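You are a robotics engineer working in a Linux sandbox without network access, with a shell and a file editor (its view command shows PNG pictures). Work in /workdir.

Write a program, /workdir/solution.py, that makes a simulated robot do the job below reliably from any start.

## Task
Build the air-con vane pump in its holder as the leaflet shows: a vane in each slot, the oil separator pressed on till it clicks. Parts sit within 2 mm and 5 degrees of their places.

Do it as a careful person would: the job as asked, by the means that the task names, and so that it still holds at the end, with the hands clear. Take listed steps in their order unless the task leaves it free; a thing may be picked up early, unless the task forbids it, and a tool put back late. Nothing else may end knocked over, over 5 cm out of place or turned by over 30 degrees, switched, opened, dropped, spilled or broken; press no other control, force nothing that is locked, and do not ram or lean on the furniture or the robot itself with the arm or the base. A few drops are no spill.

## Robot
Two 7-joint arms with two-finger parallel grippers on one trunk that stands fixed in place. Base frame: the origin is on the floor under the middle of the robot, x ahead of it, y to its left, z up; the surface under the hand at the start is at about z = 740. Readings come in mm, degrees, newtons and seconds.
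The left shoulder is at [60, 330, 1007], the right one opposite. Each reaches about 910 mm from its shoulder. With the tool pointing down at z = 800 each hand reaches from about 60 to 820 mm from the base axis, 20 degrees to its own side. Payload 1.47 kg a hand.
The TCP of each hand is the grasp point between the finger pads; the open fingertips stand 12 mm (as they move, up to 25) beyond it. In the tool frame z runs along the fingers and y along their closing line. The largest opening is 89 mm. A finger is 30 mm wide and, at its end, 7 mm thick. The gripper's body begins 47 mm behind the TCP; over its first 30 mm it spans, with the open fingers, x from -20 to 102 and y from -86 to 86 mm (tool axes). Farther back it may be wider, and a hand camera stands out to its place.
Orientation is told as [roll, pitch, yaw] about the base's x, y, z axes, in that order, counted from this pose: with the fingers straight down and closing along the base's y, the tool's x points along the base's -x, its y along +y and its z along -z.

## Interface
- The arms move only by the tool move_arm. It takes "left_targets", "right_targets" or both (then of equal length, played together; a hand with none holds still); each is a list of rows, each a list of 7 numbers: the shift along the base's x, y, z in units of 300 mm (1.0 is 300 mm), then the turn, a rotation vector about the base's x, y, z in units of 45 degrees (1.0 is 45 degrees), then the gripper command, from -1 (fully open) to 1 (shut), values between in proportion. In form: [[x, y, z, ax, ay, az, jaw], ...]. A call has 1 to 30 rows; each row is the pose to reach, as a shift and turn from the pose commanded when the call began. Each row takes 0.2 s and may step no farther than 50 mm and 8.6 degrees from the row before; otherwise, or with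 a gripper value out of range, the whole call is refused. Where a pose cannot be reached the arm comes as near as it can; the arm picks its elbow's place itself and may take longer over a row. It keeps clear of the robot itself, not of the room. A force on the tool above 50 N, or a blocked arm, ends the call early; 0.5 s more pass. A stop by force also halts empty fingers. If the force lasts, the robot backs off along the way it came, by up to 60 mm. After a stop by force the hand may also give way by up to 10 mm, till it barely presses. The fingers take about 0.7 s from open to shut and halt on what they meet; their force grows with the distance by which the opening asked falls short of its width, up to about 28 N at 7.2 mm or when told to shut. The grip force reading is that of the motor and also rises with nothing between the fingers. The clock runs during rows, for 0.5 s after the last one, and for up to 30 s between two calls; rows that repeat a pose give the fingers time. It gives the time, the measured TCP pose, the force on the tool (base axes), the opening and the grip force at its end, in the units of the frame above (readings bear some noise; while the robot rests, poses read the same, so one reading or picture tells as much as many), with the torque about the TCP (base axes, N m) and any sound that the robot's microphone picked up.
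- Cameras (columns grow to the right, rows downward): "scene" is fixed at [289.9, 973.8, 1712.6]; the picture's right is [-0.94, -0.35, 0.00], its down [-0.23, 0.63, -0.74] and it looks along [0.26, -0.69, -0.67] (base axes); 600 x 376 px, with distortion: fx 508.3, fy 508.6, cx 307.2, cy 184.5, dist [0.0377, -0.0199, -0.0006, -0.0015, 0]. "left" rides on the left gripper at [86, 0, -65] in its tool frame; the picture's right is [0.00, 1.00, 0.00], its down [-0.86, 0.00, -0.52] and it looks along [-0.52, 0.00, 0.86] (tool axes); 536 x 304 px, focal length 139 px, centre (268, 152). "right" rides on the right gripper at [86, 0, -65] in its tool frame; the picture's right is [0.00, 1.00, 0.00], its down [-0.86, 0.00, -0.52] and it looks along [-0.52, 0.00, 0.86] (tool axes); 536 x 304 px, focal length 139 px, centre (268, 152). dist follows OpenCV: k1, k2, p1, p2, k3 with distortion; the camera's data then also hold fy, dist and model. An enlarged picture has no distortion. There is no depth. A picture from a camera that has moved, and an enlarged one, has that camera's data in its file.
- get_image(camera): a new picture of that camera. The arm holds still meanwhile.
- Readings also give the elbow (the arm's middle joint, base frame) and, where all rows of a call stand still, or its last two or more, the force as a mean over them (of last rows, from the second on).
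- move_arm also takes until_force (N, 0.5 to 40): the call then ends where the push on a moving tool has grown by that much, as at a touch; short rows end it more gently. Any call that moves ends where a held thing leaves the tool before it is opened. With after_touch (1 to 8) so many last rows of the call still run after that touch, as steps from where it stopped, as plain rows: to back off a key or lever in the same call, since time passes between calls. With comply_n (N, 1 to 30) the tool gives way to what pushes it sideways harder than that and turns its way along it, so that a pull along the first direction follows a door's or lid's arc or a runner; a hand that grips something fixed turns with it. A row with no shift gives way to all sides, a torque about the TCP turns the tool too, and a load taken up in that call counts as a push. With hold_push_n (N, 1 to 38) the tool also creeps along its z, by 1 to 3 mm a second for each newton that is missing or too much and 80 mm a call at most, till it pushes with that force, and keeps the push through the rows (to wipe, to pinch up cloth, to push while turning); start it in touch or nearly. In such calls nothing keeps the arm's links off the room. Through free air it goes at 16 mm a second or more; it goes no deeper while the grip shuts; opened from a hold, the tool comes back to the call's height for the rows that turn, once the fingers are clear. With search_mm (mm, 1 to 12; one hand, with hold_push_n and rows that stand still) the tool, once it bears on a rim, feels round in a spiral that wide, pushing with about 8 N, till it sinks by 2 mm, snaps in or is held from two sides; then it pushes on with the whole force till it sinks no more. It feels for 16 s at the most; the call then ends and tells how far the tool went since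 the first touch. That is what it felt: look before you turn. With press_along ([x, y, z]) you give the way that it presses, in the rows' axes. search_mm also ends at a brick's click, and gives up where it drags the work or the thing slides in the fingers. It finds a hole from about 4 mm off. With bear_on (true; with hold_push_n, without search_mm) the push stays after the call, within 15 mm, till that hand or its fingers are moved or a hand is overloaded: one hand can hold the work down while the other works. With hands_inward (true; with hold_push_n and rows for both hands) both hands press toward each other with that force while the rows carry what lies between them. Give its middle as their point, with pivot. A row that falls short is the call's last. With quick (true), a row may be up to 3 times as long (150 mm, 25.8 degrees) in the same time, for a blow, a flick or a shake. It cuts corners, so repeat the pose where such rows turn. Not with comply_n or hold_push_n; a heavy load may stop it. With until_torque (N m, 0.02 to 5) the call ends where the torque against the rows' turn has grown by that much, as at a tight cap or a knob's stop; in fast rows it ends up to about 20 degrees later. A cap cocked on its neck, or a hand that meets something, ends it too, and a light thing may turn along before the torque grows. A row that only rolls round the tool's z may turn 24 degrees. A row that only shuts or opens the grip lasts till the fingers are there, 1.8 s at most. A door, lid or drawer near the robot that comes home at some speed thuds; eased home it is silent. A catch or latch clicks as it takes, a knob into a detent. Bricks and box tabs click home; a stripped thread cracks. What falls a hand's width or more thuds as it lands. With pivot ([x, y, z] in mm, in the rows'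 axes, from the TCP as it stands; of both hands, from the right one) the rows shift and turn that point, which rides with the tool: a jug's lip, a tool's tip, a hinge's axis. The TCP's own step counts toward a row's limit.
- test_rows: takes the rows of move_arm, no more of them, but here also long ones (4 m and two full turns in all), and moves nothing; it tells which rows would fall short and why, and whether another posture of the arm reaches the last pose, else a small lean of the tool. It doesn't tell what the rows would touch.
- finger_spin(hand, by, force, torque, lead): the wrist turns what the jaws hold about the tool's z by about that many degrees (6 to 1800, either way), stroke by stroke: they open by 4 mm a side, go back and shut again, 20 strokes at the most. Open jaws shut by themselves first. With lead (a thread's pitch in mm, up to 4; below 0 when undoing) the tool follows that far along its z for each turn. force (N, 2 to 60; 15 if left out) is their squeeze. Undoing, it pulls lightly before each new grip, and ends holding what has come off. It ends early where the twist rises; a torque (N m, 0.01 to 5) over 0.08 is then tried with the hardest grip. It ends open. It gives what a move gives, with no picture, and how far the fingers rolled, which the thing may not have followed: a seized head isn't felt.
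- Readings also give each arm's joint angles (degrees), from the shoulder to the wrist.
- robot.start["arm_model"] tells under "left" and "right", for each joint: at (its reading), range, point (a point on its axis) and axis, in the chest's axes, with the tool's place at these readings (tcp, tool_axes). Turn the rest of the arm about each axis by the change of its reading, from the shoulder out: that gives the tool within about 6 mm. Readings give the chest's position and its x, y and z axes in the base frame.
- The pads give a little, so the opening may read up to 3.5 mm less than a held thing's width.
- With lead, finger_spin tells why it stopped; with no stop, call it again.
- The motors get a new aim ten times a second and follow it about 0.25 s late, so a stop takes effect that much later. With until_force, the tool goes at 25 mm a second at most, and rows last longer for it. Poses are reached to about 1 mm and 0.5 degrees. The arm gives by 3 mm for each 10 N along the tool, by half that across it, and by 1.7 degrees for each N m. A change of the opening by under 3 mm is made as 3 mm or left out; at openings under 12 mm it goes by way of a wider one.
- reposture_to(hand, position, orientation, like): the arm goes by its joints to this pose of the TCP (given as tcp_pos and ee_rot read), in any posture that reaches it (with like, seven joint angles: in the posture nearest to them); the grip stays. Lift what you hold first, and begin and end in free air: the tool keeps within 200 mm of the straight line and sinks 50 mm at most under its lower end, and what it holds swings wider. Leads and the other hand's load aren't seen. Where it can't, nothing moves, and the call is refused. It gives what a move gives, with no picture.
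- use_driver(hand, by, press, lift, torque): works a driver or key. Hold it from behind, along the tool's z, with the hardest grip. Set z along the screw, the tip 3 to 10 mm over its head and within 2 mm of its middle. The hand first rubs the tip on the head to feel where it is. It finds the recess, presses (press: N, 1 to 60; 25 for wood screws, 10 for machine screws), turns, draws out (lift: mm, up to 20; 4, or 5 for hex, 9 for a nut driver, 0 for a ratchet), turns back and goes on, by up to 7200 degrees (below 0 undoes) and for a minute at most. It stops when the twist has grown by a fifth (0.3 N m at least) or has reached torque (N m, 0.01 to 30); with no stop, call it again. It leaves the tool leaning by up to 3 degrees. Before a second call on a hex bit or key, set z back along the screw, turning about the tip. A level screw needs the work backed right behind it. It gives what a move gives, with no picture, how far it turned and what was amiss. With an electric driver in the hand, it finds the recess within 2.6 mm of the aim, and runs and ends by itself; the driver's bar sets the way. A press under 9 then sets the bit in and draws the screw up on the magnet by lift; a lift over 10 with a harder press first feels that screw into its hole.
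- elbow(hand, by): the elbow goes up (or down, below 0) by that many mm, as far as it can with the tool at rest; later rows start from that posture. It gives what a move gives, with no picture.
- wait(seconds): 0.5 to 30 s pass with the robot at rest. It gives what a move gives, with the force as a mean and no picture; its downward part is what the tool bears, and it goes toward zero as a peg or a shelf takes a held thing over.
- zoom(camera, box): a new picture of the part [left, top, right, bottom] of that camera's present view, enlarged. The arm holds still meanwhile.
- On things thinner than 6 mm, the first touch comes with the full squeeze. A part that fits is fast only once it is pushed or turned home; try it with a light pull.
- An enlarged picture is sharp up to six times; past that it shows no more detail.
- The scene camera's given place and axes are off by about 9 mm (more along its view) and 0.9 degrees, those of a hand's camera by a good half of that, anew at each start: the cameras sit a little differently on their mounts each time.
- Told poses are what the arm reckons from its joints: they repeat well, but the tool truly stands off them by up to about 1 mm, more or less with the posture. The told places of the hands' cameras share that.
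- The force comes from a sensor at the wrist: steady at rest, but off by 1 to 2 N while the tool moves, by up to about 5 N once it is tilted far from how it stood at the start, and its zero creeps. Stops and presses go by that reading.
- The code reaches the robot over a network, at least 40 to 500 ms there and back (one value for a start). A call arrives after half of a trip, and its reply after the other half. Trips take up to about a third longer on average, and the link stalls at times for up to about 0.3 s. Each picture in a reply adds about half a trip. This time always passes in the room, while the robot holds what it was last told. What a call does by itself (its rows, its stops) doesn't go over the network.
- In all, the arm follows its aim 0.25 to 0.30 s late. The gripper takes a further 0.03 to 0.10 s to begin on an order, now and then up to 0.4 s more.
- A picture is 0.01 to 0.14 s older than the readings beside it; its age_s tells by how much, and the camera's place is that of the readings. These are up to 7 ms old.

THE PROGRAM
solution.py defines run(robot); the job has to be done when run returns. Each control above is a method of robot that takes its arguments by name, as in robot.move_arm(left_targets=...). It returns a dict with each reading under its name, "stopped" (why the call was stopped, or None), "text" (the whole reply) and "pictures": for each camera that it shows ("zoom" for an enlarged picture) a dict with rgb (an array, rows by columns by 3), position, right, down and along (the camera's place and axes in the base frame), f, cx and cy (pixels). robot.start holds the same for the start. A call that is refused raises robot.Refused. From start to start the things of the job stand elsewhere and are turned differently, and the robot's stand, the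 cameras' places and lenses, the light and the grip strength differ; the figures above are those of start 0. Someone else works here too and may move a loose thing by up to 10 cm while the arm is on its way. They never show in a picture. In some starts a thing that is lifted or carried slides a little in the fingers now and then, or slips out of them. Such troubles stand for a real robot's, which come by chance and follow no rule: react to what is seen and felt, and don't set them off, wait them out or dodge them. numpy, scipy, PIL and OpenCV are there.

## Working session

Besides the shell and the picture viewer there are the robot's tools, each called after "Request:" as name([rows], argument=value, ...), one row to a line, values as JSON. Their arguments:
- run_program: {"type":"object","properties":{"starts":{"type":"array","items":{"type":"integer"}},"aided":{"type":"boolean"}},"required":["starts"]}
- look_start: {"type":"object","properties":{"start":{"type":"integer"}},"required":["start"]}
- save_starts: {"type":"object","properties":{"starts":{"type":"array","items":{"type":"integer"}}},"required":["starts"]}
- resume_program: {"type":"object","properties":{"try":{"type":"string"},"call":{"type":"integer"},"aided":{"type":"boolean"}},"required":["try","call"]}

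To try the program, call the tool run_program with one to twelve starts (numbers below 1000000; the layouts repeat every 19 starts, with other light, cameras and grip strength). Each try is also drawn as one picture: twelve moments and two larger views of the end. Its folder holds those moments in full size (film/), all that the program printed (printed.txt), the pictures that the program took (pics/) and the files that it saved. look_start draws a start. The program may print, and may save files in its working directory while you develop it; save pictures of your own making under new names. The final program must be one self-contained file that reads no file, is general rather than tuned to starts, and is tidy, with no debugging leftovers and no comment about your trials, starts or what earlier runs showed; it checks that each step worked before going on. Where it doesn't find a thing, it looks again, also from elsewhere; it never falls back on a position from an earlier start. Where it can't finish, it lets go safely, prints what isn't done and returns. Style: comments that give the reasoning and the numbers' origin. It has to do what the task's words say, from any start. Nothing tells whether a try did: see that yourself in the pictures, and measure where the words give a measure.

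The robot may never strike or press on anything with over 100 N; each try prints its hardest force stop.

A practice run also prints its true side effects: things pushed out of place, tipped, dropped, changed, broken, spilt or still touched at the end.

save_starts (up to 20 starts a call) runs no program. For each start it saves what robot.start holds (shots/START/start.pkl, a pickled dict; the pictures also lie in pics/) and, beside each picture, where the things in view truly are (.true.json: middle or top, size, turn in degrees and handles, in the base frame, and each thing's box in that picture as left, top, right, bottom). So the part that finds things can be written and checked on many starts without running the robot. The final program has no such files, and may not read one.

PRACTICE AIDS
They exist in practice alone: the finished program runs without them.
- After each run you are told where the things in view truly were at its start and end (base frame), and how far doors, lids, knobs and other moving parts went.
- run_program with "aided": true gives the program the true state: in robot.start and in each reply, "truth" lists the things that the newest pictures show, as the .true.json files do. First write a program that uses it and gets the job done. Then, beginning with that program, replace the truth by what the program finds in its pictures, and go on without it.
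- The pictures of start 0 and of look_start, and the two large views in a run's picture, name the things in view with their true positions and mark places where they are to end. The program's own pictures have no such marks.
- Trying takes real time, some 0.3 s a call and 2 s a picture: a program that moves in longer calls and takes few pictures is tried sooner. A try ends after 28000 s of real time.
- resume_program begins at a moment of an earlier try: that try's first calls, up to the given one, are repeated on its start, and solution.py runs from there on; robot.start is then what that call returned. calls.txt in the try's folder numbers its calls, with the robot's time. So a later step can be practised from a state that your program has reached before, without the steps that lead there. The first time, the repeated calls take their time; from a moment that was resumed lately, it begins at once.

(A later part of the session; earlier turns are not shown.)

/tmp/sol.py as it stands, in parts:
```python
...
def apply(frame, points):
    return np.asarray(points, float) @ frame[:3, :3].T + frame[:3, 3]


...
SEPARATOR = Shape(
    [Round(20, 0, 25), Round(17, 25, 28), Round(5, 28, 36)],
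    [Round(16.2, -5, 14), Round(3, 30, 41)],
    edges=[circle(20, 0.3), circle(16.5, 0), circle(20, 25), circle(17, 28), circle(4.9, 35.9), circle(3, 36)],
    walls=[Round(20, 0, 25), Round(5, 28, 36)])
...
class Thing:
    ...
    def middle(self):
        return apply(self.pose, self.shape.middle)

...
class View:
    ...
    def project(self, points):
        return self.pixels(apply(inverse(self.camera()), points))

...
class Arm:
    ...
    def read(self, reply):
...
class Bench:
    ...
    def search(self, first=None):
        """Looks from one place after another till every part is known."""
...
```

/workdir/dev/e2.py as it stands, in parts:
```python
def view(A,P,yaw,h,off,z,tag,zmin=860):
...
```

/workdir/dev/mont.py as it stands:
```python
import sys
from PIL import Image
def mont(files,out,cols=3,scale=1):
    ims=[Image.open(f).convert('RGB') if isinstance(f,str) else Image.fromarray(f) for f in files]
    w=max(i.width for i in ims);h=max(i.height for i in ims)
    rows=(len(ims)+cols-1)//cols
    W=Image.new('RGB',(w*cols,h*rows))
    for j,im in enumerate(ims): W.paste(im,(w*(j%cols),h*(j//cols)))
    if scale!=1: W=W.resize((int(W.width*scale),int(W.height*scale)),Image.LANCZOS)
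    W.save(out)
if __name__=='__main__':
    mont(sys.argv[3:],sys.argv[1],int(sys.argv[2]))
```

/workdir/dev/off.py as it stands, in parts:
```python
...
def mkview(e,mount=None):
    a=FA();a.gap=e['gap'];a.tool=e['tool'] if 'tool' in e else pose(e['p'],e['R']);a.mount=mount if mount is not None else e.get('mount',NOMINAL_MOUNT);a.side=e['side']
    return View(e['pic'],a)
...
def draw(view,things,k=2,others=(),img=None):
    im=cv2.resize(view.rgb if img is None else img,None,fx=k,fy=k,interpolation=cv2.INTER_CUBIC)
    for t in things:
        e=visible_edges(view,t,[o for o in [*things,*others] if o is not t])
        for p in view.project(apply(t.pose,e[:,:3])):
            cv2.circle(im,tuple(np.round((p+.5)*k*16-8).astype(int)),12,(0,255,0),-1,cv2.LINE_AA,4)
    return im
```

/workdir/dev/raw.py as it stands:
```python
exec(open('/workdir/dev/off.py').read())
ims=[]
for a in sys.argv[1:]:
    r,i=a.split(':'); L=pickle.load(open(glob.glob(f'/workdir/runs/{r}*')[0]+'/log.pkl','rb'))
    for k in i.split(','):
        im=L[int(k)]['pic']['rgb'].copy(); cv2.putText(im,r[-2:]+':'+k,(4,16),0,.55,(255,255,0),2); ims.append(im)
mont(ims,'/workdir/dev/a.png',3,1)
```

View /workdir/dev/b.png

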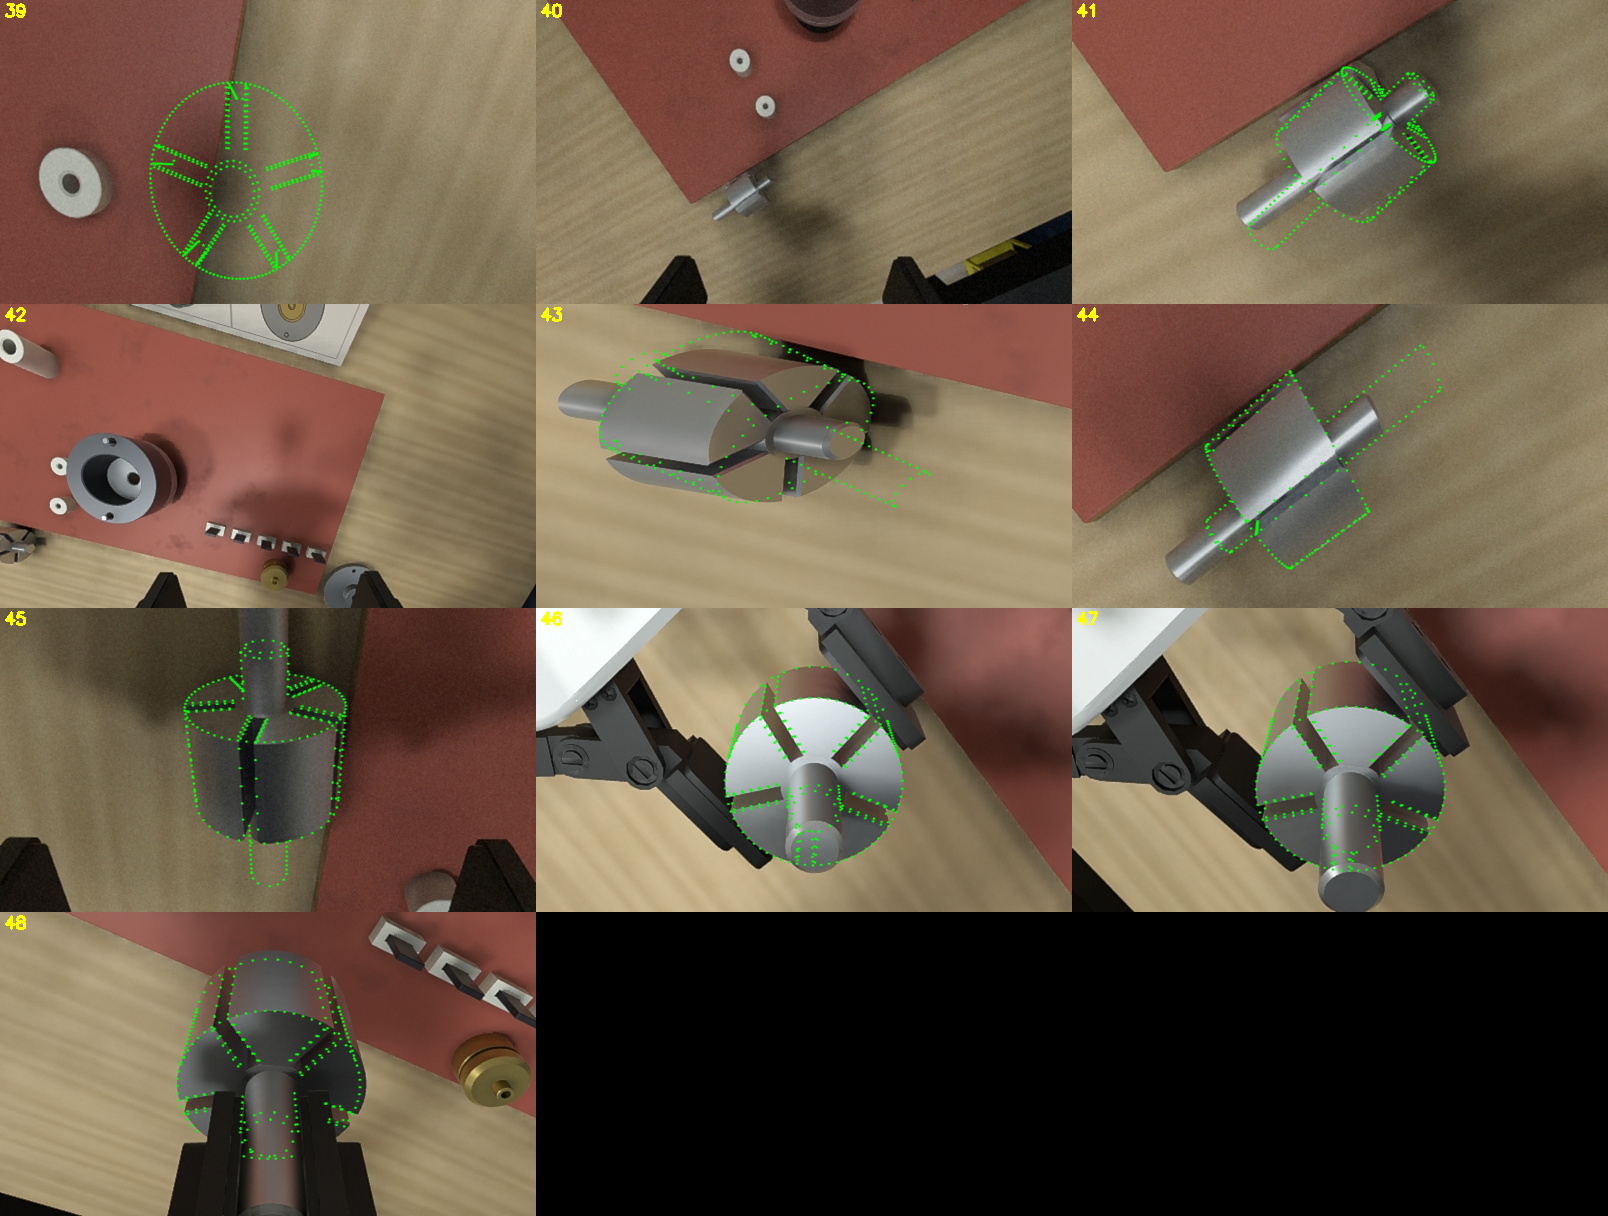

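View /workdir/dev/a.png

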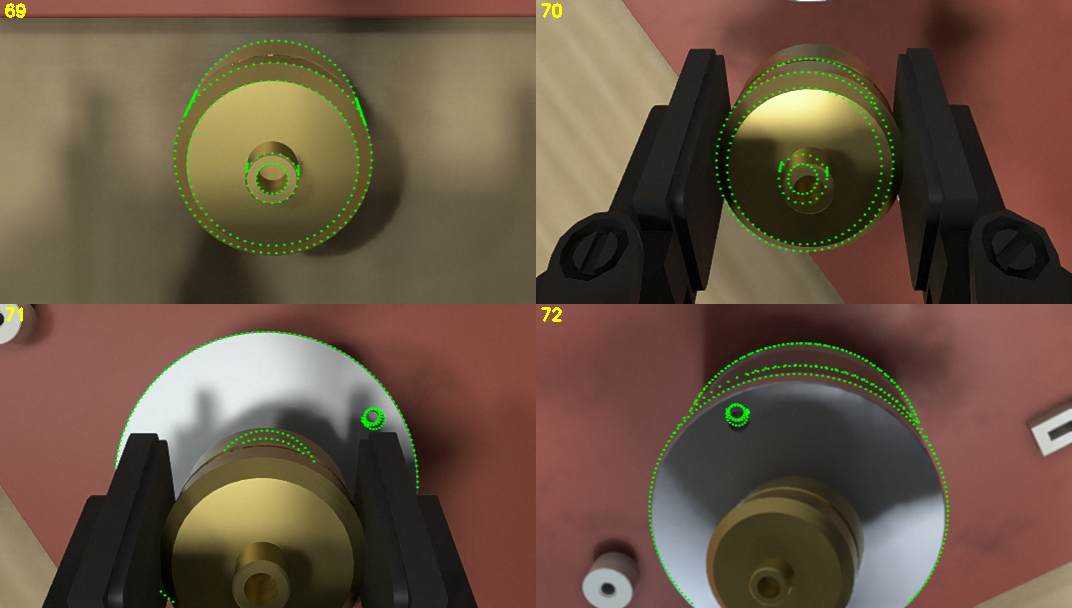

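```bash
cd /workdir && cat > /tmp/t.py <<'EOF'
exec(open('/workdir/dev/off.py').read())
import re
from PIL import Image
ims=[]
for run in ('018_start80','018_start79','018_start78','018_start77'):
    L=pickle.load(open(f'runs/{run}/log.pkl','rb')); lines=open(f'runs/{run}/log.txt').read().split('\n')
    i=[k for k,l in enumerate(lines) if 'gripped oil' in l][-1]
    print(*[l[:170] for l in lines[i-1:i+8]],sep='\n')
    v0=int(re.search(r' v(\d+)\]',lines[i])[1])
    for vi in (v0,v0+1):
        e=L[vi]; v=mkview(e); f=e['fits'][0 if vi>v0 else -1]
        fr=f['before'][0][1] if vi>v0 else f['after']
        g=(255*(v.rgb/255.)**0.6).astype(np.uint8)
        t=Thing('',SEPARATOR,fr); c=v.project(t.middle()).astype(int)
        a=cv2.resize(g,None,fx=1.5,fy=1.5,interpolation=cv2.INTER_CUBIC); b=draw(v,[t],k=1.5,img=g)
        x0=int(np.clip(c[0]*1.5-190,0,804-380))
        ims+= [a[:,x0:x0+380],b[:,x0:x0+380]]
Image.fromarray(np.vstack([np.hstack(ims[4*r:4*r+4]) for r in range(3)])).save('dev/a.png')
EOF
python3 /tmp/t.py
```

```text
[672s c481 v69] measure oil separator [ 646.78 -211.88  740.11] [-0.   -0.   -0.01] 0.61
[682s c489 v69] gripped oil separator 40.10 40 [ 0.1  0.5 -0.9]
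[684s c490 v69] lifted 40.10 [ 0.2  0.8 -1.3] [-0.03  0.06  0.01]
[692s c495 v70] in hand [ 0.34 -0.24  0.06 -0.04  0.05  0.  ] 0.21 40.10 [ 0.   0.6 -1.2]
[692s c495 v70] free [-4.83  0.22  1.96  0.05 -5.86 -0.  ] 0.39
[696s c498 v71] pump [0.77 0.43 0.03 0.   0.   0.07] 0.76
[701s c502 v71] down [ 0.99 -0.25  9.88 -0.28  0.23  0.19] [-0.1  0.4 -1.6] [ 0.02 -0.03 -0.03] short 9.88
[702s c503 v71] down [ 0.79  0.05  9.28 -0.14  0.25  0.24] [ 0.3  0.5 -0.4] [ 0.05  0.03 -0.01] short 9.28
[704s c504 v71] down [ 0.29 -0.15  9.08  0.07  0.21  0.39] [-0.2  0.2  0.2] [-0.04  0.04 -0.02] short 9.08
[860s c517 v76] measure oil separator [ 616.76 -274.07  740.04] [ 0.   -0.    2.66] 0.54
[871s c525 v76] gripped oil separator 39.60 40 [-0.3  0.1  0.6]
[873s c526 v76] lifted 39.60 [-0.6 -0.1 -0.1] [ 0.01 -0.08  0.03]
[881s c531 v77] in hand [ 0.18 -0.04 -0.18 -0.04  0.15 -0.  ] 0.65 39.60 [-0.3 -0.1  0.3]
[881s c531 v77] free [ 0.45 -0.05 -0.38  0.05  0.31  0.  ] 0.69
[885s c534 v78] pump [-0.65 -0.88 -0.06  0.    0.    0.36] 0.60
[892s c538 v78] down [ 0.05 -0.02  0.59  0.15  0.64 -0.08] [-0.5 -0.2  0.7] [ 0.   -0.05  0.02] short 0.59
[906s c545 v79] pump [ 0.98  0.38 -0.05  0.    0.   -0.52] 0.69
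[913s c550 v79] touch [-0.45 -0.94 -0.19  0.07 -0.07  0.4 ]
[826s c539 v75] measure oil separator [ 665.69 -194.16  749.08] [24.73  0.07  0.77] 0.80
[836s c547 v75] gripped oil separator 40.00 40 [-0.1  0.8 -0.6]
[838s c548 v75] lifted 40.00 [ 0.2  1.2 -1.4] [-0.11  0.03  0.02]
[846s c554 v76] in hand [-0.88  0.05 -0.09 -0.11 -0.   -0.  ] 0.87 40.00 [ 0.   0.5 -1.2]
[846s c554 v76] free [-0.87  0.06 -0.11 -0.15 -0.01 -0.  ] 0.88
[850s c557 v77] pump [-0.12  0.15 -0.09  0.    0.    0.48] 0.67
[855s c561 v77] down [-0.13  0.55  1.33 -0.11 -0.03 -0.08] [-0.5  0.3  0.1] [-0.07 -0.01  0.  ] short 1.33
[868s c568 v78] pump [ 0.64  0.97  0.01  0.    0.   -0.06] 0.58
[875s c573 v78] touch [ 0.34 -0.23  0.76 -0.05 -0.09  0.2 ]
[994s c659 v91] measure oil separator [ 614.5  -252.21  739.89] [ 0.   -0.    0.34] 0.82
[1004s c667 v91] gripped oil separator 39.70 40 [0.  1.6 0.9]
[1006s c668 v91] lifted 39.70 [ 0.   1.3 -0.3] [-0.19  0.01  0.  ]
[1015s c675 v92] in hand [-0.42  0.46 -0.25  0.02 -0.27 -0.  ] 0.84 39.70 [0.3 1.4 0. ]
[1015s c675 v92] free [-0.34  0.47 -0.41  0.01 -0.4   0.  ] 0.84
[1019s c678 v93] pump [-0.45 -0.15  0.04  0.    0.    0.08] 0.83
[1024s c682 v93] down [ 0.41 -0.29  0.21  0.25 -0.22 -0.06] [-0.1  0.8  4.1] [-0.25  0.03 -0.01] short 0.21
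[1038s c689 v94] pump [-0.18  0.46  0.03  0.    0.   -0.05] 0.66
[1044s c694 v94] touch [-0.18  0.65  0.74  0.37  0.25  0.03]
```

View /workdir/dev/a.png

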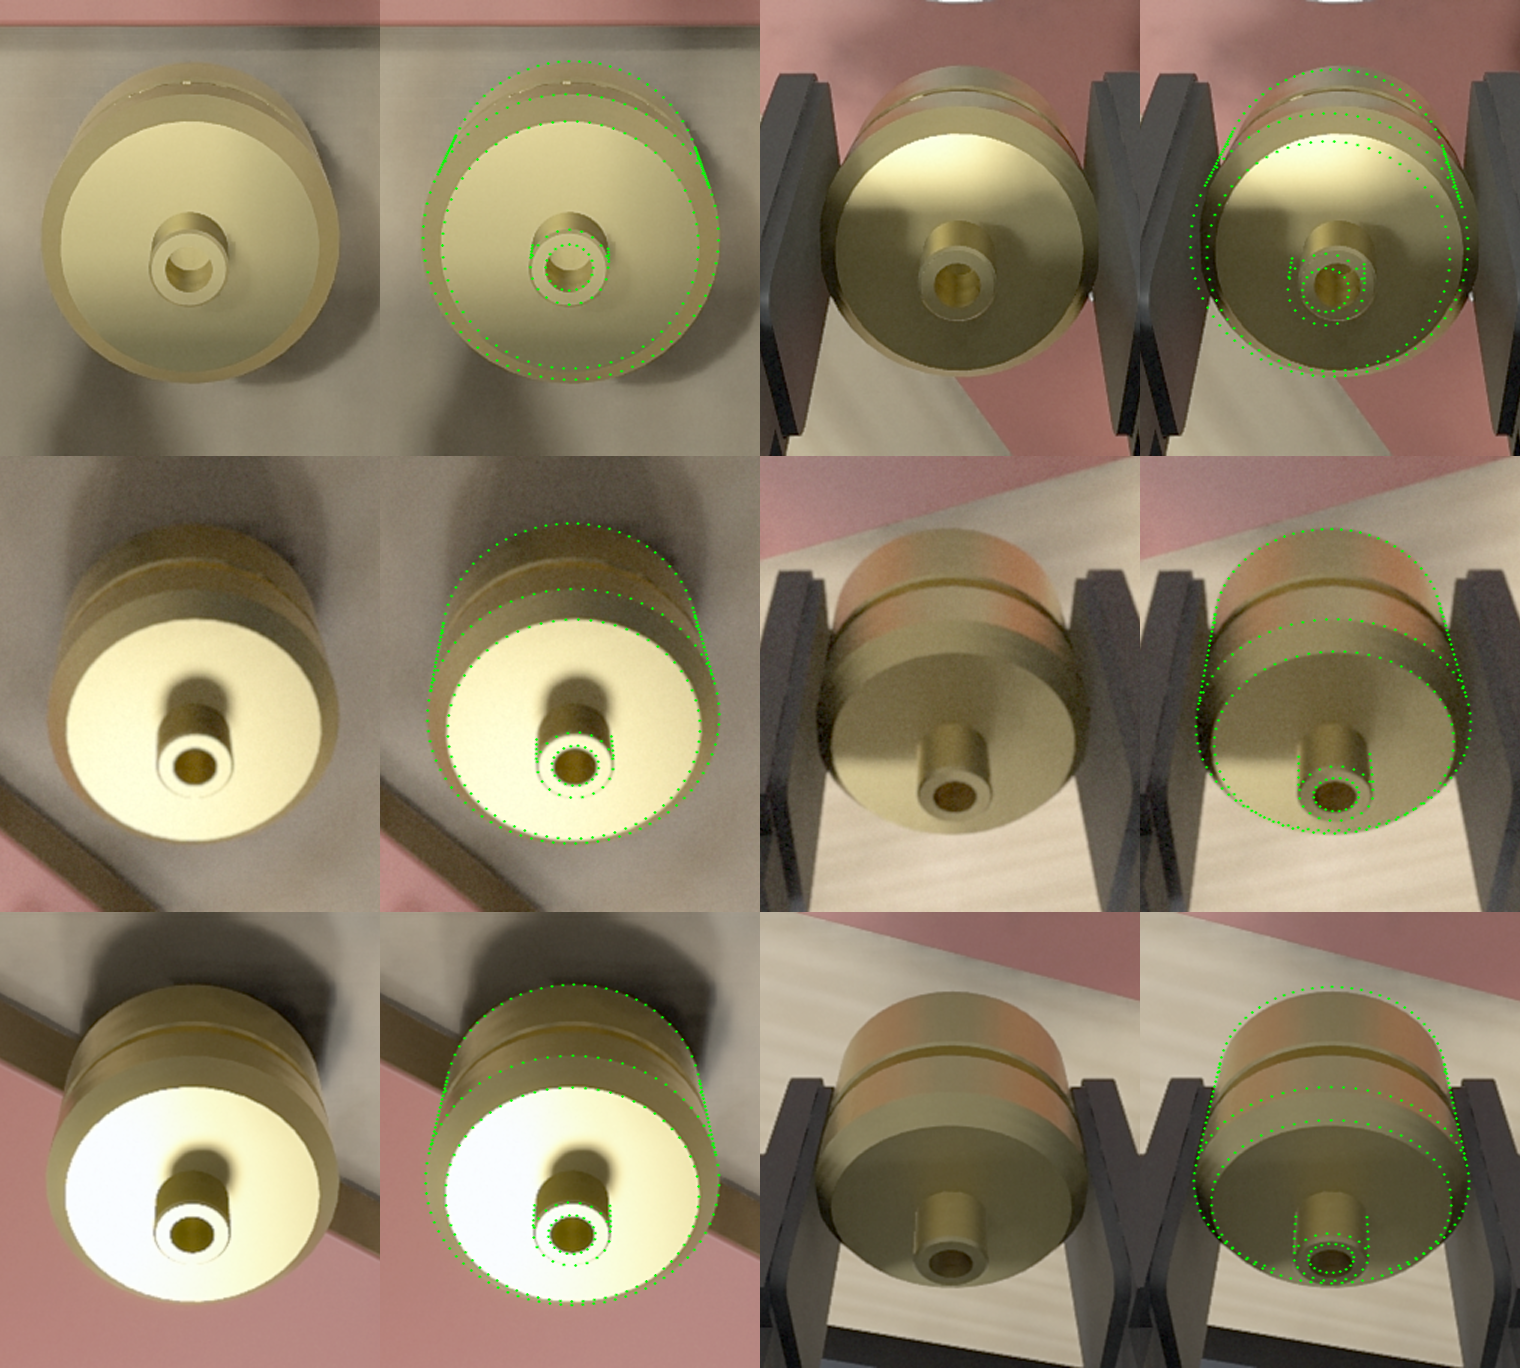

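```bash
cd /workdir && for d in runs/018*; do echo $d; grep -E "fingers \[|mount" $d/log.txt | cut -c1-170;  grep -E "plan |in hand" $d/log.txt | awk '/plan/{s=($0 ~ /left/)?"L":"R"} /in hand/{gsub(/\[/," ");printf "%s%s ", s, $7}END{print ""}'; done
```

```text
runs/018_start77
[44s c25 v8] fingers [-0.   -0.82  0.  ] 0.99
[44s c25 v8] mount left [-5.11 -2.27 11.79] [ 0.26 -0.02 -0.1 ] [697.17  89.97 798.  ] -0.12 0.82 [-0.05 -0.03]
[70s c43 v14] fingers [-0.   -0.42  0.  ] 0.54
[70s c43 v14] mount right [-3.93 -1.15 -3.55] [ 0.09 -0.05 -0.05] [697.36  89.88 797.95] 0.20 0.84 [-0.07 -0.03]
L0.01 L0.05 L0.2 L-0.09 L0.61 L-0.09 L0.32 L-0.08 L0.14 L-0.08 L0.59 R0.57 R0.47 R0.41 R0.46 
runs/018_start78
[55s c30 v8] fingers [ 0.   1.2 -0. ] 0.50
[55s c30 v8] mount left [-4.06  3.74 13.92] [-0.38  0.06  0.12] [596.98  89.99 798.19] -0.35 0.78 [-0.03 -0.03]
[90s c53 v14] fingers [-0.   -0.02 -0.  ] 1.00
[90s c53 v14] mount right [0.35 0.65 0.34] [ 0.01  0.05 -0.  ] [597.14  89.03 798.01] 0.16 0.82 [-0.04 -0.05]
L-0.57 L-0.29 R0.13 L0. L-0.31 L-0.47 L-0.47 L-0.03 L-0.46 R-0.03 R0.06 R0.05 
runs/018_start79
[54s c28 v8] fingers [ 0.   0.4 -0. ] 0.60
[54s c28 v8] mount left [ 2.63 -0.19 -2.2 ] [-0.1   0.13  0.08] [646.91  40.53 797.96] -0.51 0.82 [-0.03 -0.05]
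[89s c47 v14] fingers [0.   0.08 0.  ] 1.00
[89s c47 v14] mount right [ 4.55 -4.33 -0.85] [-0.   -0.09  0.04] [646.46  40.48 797.98] 0.12 0.79 [-0.02 -0.03]
L-0.49 L-0.44 L-0.26 L0.22 L-0.46 L-0.14 L-0.46 R-0.12 R0.01 R-0.12 R-0.19 L-0.24 R-0.04 
runs/018_start80
[45s c27 v8] fingers [-0.    0.69  0.  ] 0.52
[45s c27 v8] mount left [ 0.05  5.4  -4.  ] [-0.23 -0.11  0.11] [696.45  90.18 797.95] -0.31 0.78 [-0.06 -0.05]
[70s c45 v14] fingers [-0.  -1.2  0. ] 0.54
[70s c45 v14] mount right [-2.22  4.07  1.05] [ 0.23  0.35 -0.17] [697.55  90.18 798.  ] 0.62 0.86 [-0.05 -0.  ]
L-0.48 L-0.48 L-0.35 L-0.07 L-0.34 L-0.49 L0.06 L-0.26 R0.86 R0.79 R0.87 R-0.24 
runs/018_start81
[52s c28 v8] fingers [-0.    0.09  0.  ] 0.50
[52s c28 v8] mount left [-8.14  3.9   6.32] [-0.05 -0.09  0.01] [647.75  -8.55 797.68] -0.36 0.82 [-0.05 -0.02]
[86s c46 v14] fingers [-0.    0.62  0.  ] 0.50
[86s c46 v14] mount right [2.14 0.69 1.67] [ 0.05  0.2  -0.  ] [647.38 -10.36 798.03] 0.56 0.86 [-0.04 -0.01]
L-0.34 R0.77 L-0.26 L0.01 R0.81 R-0.01 
runs/018_start85
[43s c23 v8] fingers [-0.   -0.24 -0.  ] 0.58
[43s c23 v8] mount left [-0.23  1.77 -4.57] [ 0.04 -0.12 -0.07] [697.13 140.25 797.94] -0.30 0.86 [-0.02 -0.02]
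[72s c43 v14] fingers [ 0.   -0.15  0.  ] 0.50
[72s c43 v14] mount right [-6.58  1.84  9.3 ] [-0.11  0.01 -0.02] [696.85 140.17 798.15] -0.22 0.89 [-0.06 -0.04]
L-0.24 L-0.13 L-0.15 L0.01 L-0.2 L-0.19 L-0.11 L-0.28 L-0.02 L-0.36 R-0.03 
```

```bash
cd /workdir && grep -h -A14 "gripped oil" runs/01[1-8]*/log.txt | grep -E "down|touch" | awk '{print $4, ($4=="down")?$NF:$0}' | cut -c1-90 | tr '\n' ';' | cut -c1-1500; echo; grep -n -B3 -A8 "TROUBLE" runs/018_start78/log.txt | cut -c1-170 | head -50; python3 dev/raw.py 018_start80:8,14 018_start81:8,14 018_start79:8,14
```

```text
down 1.36;touch [720s c504 v68] touch [ 0.65  0.22  1.45  0.13  0.27 -0.42];down 1.45;touch [653s c460 v77] touch [ 0.75 -0.33  0.87  0.08 -0.29 -0.1 ];down 0.54;touch [854s c608 v94] touch [ 0.1  -0.14  0.59 -0.1  -0.1   0.2 ];down 0.21;touch [1044s c694 v94] touch [-0.18  0.65  0.74  0.37  0.25  0.03];down 1.33;touch [875s c573 v78] touch [ 0.34 -0.23  0.76 -0.05 -0.09  0.2 ];down 0.59;touch [913s c550 v79] touch [-0.45 -0.94 -0.19  0.07 -0.07  0.4 ];down 9.88;down 9.28;down 9.08;touch [726s c517 v72] touch [ 0.67 -0.71  8.7  -0.24 -0.21 -0.01];

73-[364s c240 v37] pump [0.3  0.08 0.01 0.   0.   0.9 ] 0.55
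74-[364s c240 v37] inspect cylinder [-0.24 -0.25 -0.14 -0.13  0.01 -0.67] 0.81
75-[373s c244 v38] measure rotor [747.57 176.76 750.83] [ 0.   -0.   15.12] 0.39
76:[373s c244 v38] TROUBLE the rotor isn't where it was
77-[381s c250 v40] patch [748.58 172.15 780.  ] 2105 (0.47 [746.97 177.35 798.44] 0.00 ['rotor'])
78-[387s c253 v41] measure rotor [747.45 176.94 750.89] [-0.   -0.   15.04] 0.52
79-[387s c253 v41] plan rotor left [ -5.63   3.25 106.33] 8.00 0 14
80-[392s c256 v42] measure rotor [746.8  177.36 750.92] [ 0.    0.   15.73] 0.56
81-[402s c264 v42] gripped rotor 13.60 14 [-0.1  0.5  0.4]
82-[404s c265 v42] lifted 13.60 [-0.4  0.2 -5.2] [-0.02 -0.03 -0.02]
83-[409s c269 v43] in hand [ 0.27  0.   -0.01 -0.1   0.21 -0.39] 0.48 13.60 [-0.5  0.5 -4.8]
84-[409s c269 v43] free [ 1.21  0.22 -1.7  -0.67  0.14  0.23] 0.64
--
87-[424s c280 v45] pump [-0.01  0.03  0.12  0.    0.   -0.04] 0.66
88-[424s c280 v45] inspect rotor [-0.02  0.02  0.55  0.11 -0.02 -0.41] 0.53
89-[424s c280 v45] plan vane 1 left [-6.    0.   48.75] 0.00 24 4
90:[434s c281 v45] TROUBLE the left arm didn't get there: it fell short
91-[435s c282 v45] plan vane 1 left [ 7.5  -0.   48.75] 0.00 24 4
92-[450s c286 v46] measure vane 1 [545.88  -9.8  751.97] [ 0.16  0.75 88.83] 0.89
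93-[459s c294 v46] gripped vane 1 4.10 4 [ 1.1 -0.1 -0.1]
94-[461s c295 v46] lifted 4.10 [-0.1  0.1 -0.2] [-0.01 -0.02  0.  ]
95-[468s c299 v47] in hand [ 0.1  -0.31  0.01  0.14 -0.03 -0.  ] 0.54 4.10 [-0.1 -0.1  0.2]
96-[468s c299 v47] ends [0.   0.76]
97-[474s c303 v48] side [-1.26 -1.23 -0.62  0.    0.    0.25] 0.61
98-[474s c303 v48] slid [ 0.4  -0.43 -0.73  0.56  1.23  0.01] 0.61
```

View /workdir/runs/018_start81/film.png

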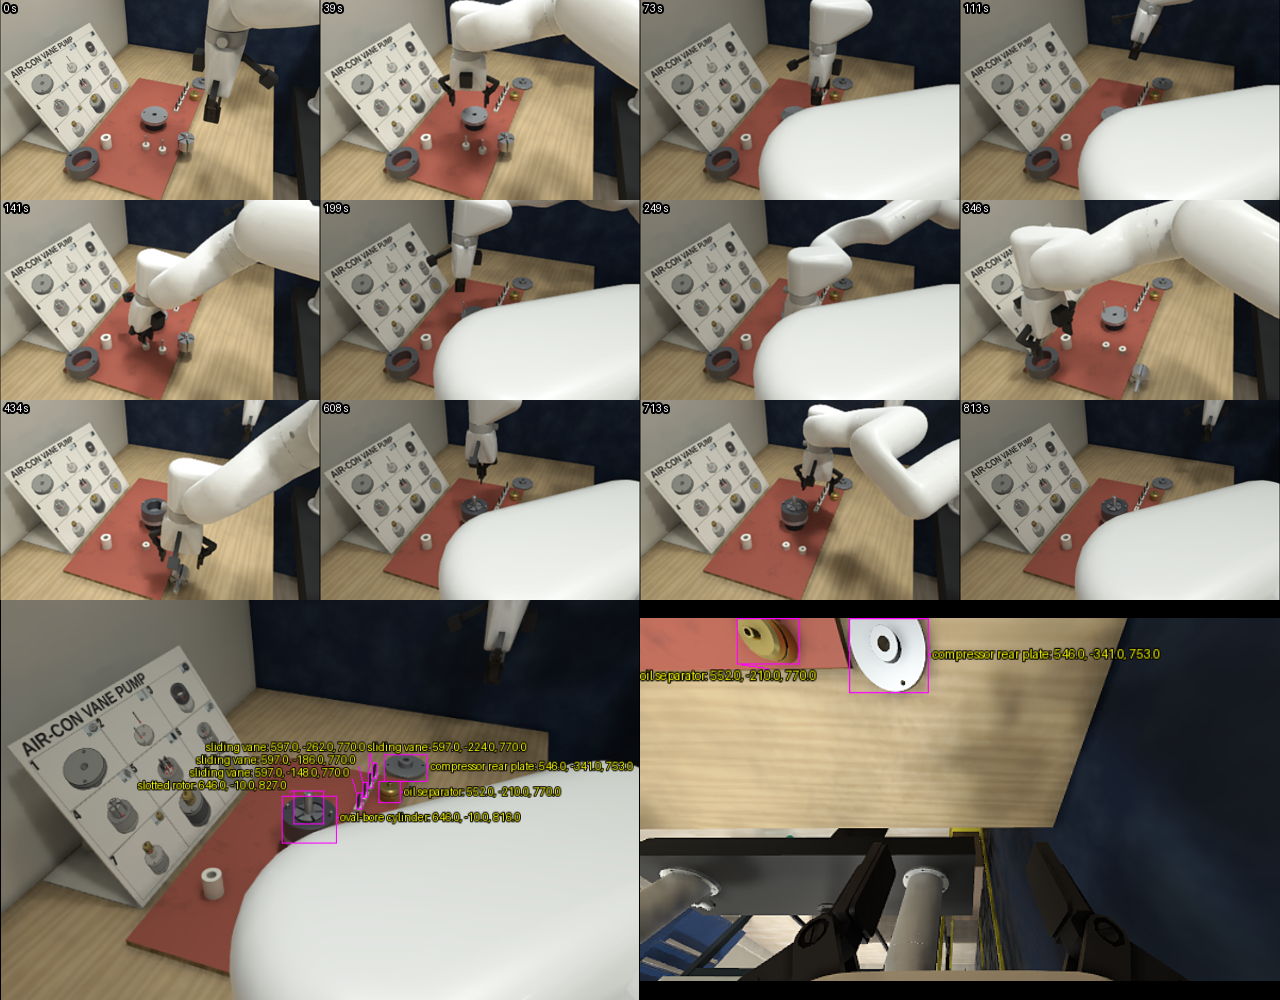

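View /workdir/dev/a.png

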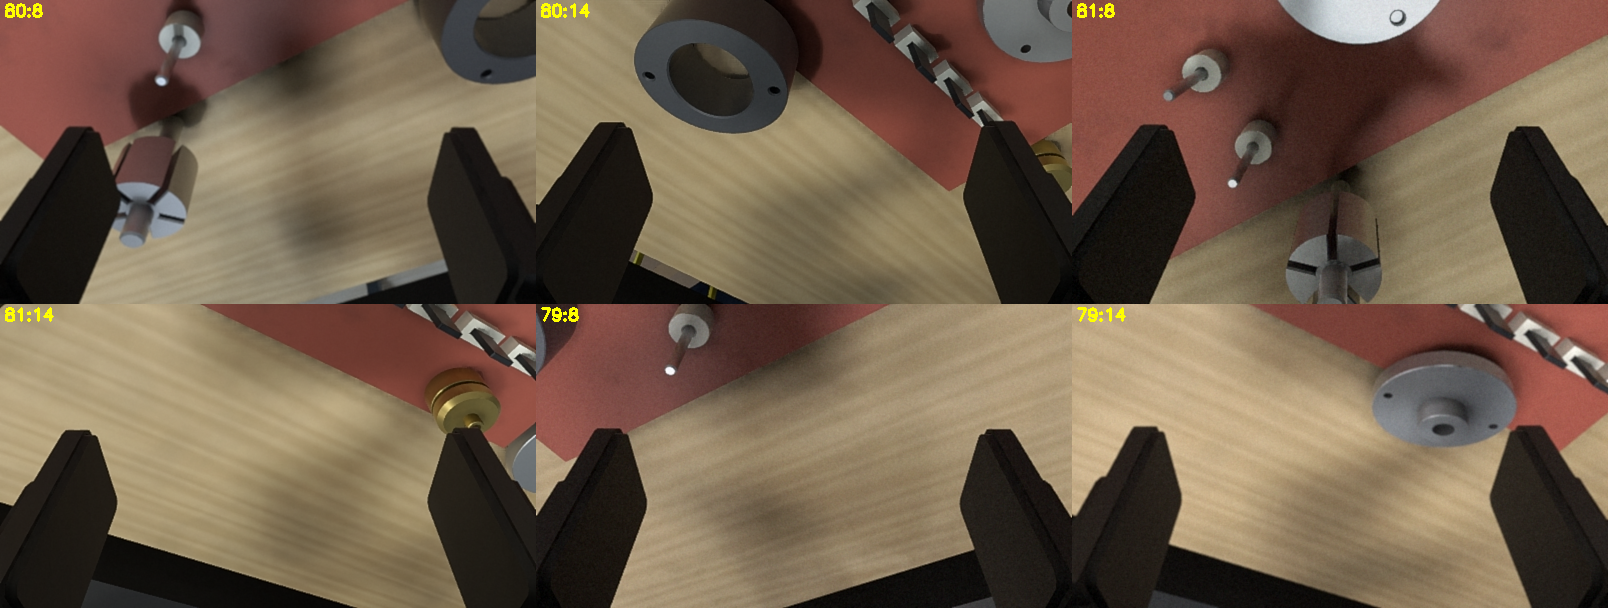

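```bash
cd /workdir && cat > /tmp/t.py <<'EOF'
exec(open('/workdir/dev/off.py').read())
import re
def edges(view,x,y,zs):
    ticks=np.arange(-5,5,0.05); out=[]
    for side in (-1,1):
        pts=np.array([[[x,side*y+t,z] for t in ticks] for z in zs])
        w=view.project(apply(view.tool,pts)).astype(np.float32)
        prof=cv2.remap(view.tone,w[...,0],w[...,1],cv2.INTER_LINEAR).mean(axis=(0,2))
        g=ndimage.gaussian_filter1d(prof,4,order=1)*side*np.sign(x)
        out.append(ticks[g.argmax()])
    return np.array(out)
for d in sorted(glob.glob('runs/01[78]*')):
    L=pickle.load(open(d+'/log.pkl','rb')); lines=open(d+'/log.txt').read().split('\n')
    for side in ('left','right'):
        vi=int(re.search(r' v(\d+)\]',[l for l in lines if f'mount {side}' in l][0])[1])
        m=[e for e in L[vi+1:] if e['side']==side][0]['mount']
        v=mkview(L[vi],m)
        ih=[float(l.split('[')[2].split()[1]) for l in lines if 'in hand' in l and L[int(re.search(r' v(\d+)\]',l)[1])]['side']==side]
        a=edges(v,15,52,range(-4,9)); b=edges(v,-15,44.4,range(-14,5))
        print(d[-11:],side,a,b,'%.2f %.2f'%(a.mean(),b.mean()),'in hand median %.2f'%np.median(ih) if ih else '',len(ih))
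EOF
python3 /tmp/t.py
```

```text
017_start58 left [ 0.3 -0.1] [-0.25  0.25] 0.10 -0.00 in hand median 0.03 9
017_start58 right [0.15 0.35] [-0.15  0.55] 0.25 0.20 in hand median 0.08 1
017_start66 left [-1.65 -0.6 ] [-1.95 -0.45] -1.13 -1.20 in hand median -0.53 6
017_start66 right [-0.2  0.7] [-0.4   0.85] 0.25 0.22 in hand median -0.13 4
017_start69 left [-1.55 -0.45] [-1.85 -0.3 ] -1.00 -1.08 in hand median -0.45 5
017_start69 right [-0.15 -0.35] [-0.6 -0. ] -0.25 -0.30 in hand median -0.06 5
017_start70 left [0.85 1.2 ] [0.55 1.9 ] 1.02 1.22 in hand median 0.42 8
017_start70 right [1.2  1.55] [0.95 2.15] 1.37 1.55 in hand median 0.19 7
017_start72 left [-1.   -0.75] [-1.5 -0.3] -0.88 -0.90 in hand median -0.49 1
017_start72 right [0.75 0.35] [0.4 0.8] 0.55 0.60 in hand median 0.23 9
018_start77 left [0.05 0.15] [-0.5  0.5] 0.10 -0.00 in hand median 0.05 11
018_start77 right [0.85 0.15] [0.35 0.65] 0.50 0.50 in hand median 0.46 4
018_start78 left [-1.55 -0.2 ] [-1.9   0.05] -0.88 -0.93 in hand median -0.39 8
018_start78 right [ 0.05 -0.05] [-0.4   0.35] -0.00 -0.03 in hand median 0.06 4
018_start79 left [-0.95 -0.25] [-1.35  0.05] -0.60 -0.65 in hand median -0.35 8
018_start79 right [-0.15  0.15] [-0.8   0.65] -0.00 -0.08 in hand median -0.12 5
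018_start80 left [-0.3  -1.35] [-1.15 -0.7 ] -0.83 -0.93 in hand median -0.34 8
018_start80 right [0.7  2.65] [0.85 2.75] 1.67 1.80 in hand median 0.82 4
018_start81 left [-0.2 -1.2] [-0.85 -0.65] -0.70 -0.75 in hand median -0.30 2
018_start81 right [1.05 1.4 ] [0.7 1.8] 1.22 1.25 in hand median 0.39 4
018_start85 left [-0.15 -0.6 ] [-0.65 -0.25] -0.38 -0.45 in hand median -0.17 10
018_start85 right [-0.4   0.15] [-0.7   0.35] -0.13 -0.18 in hand median -0.03 1
```

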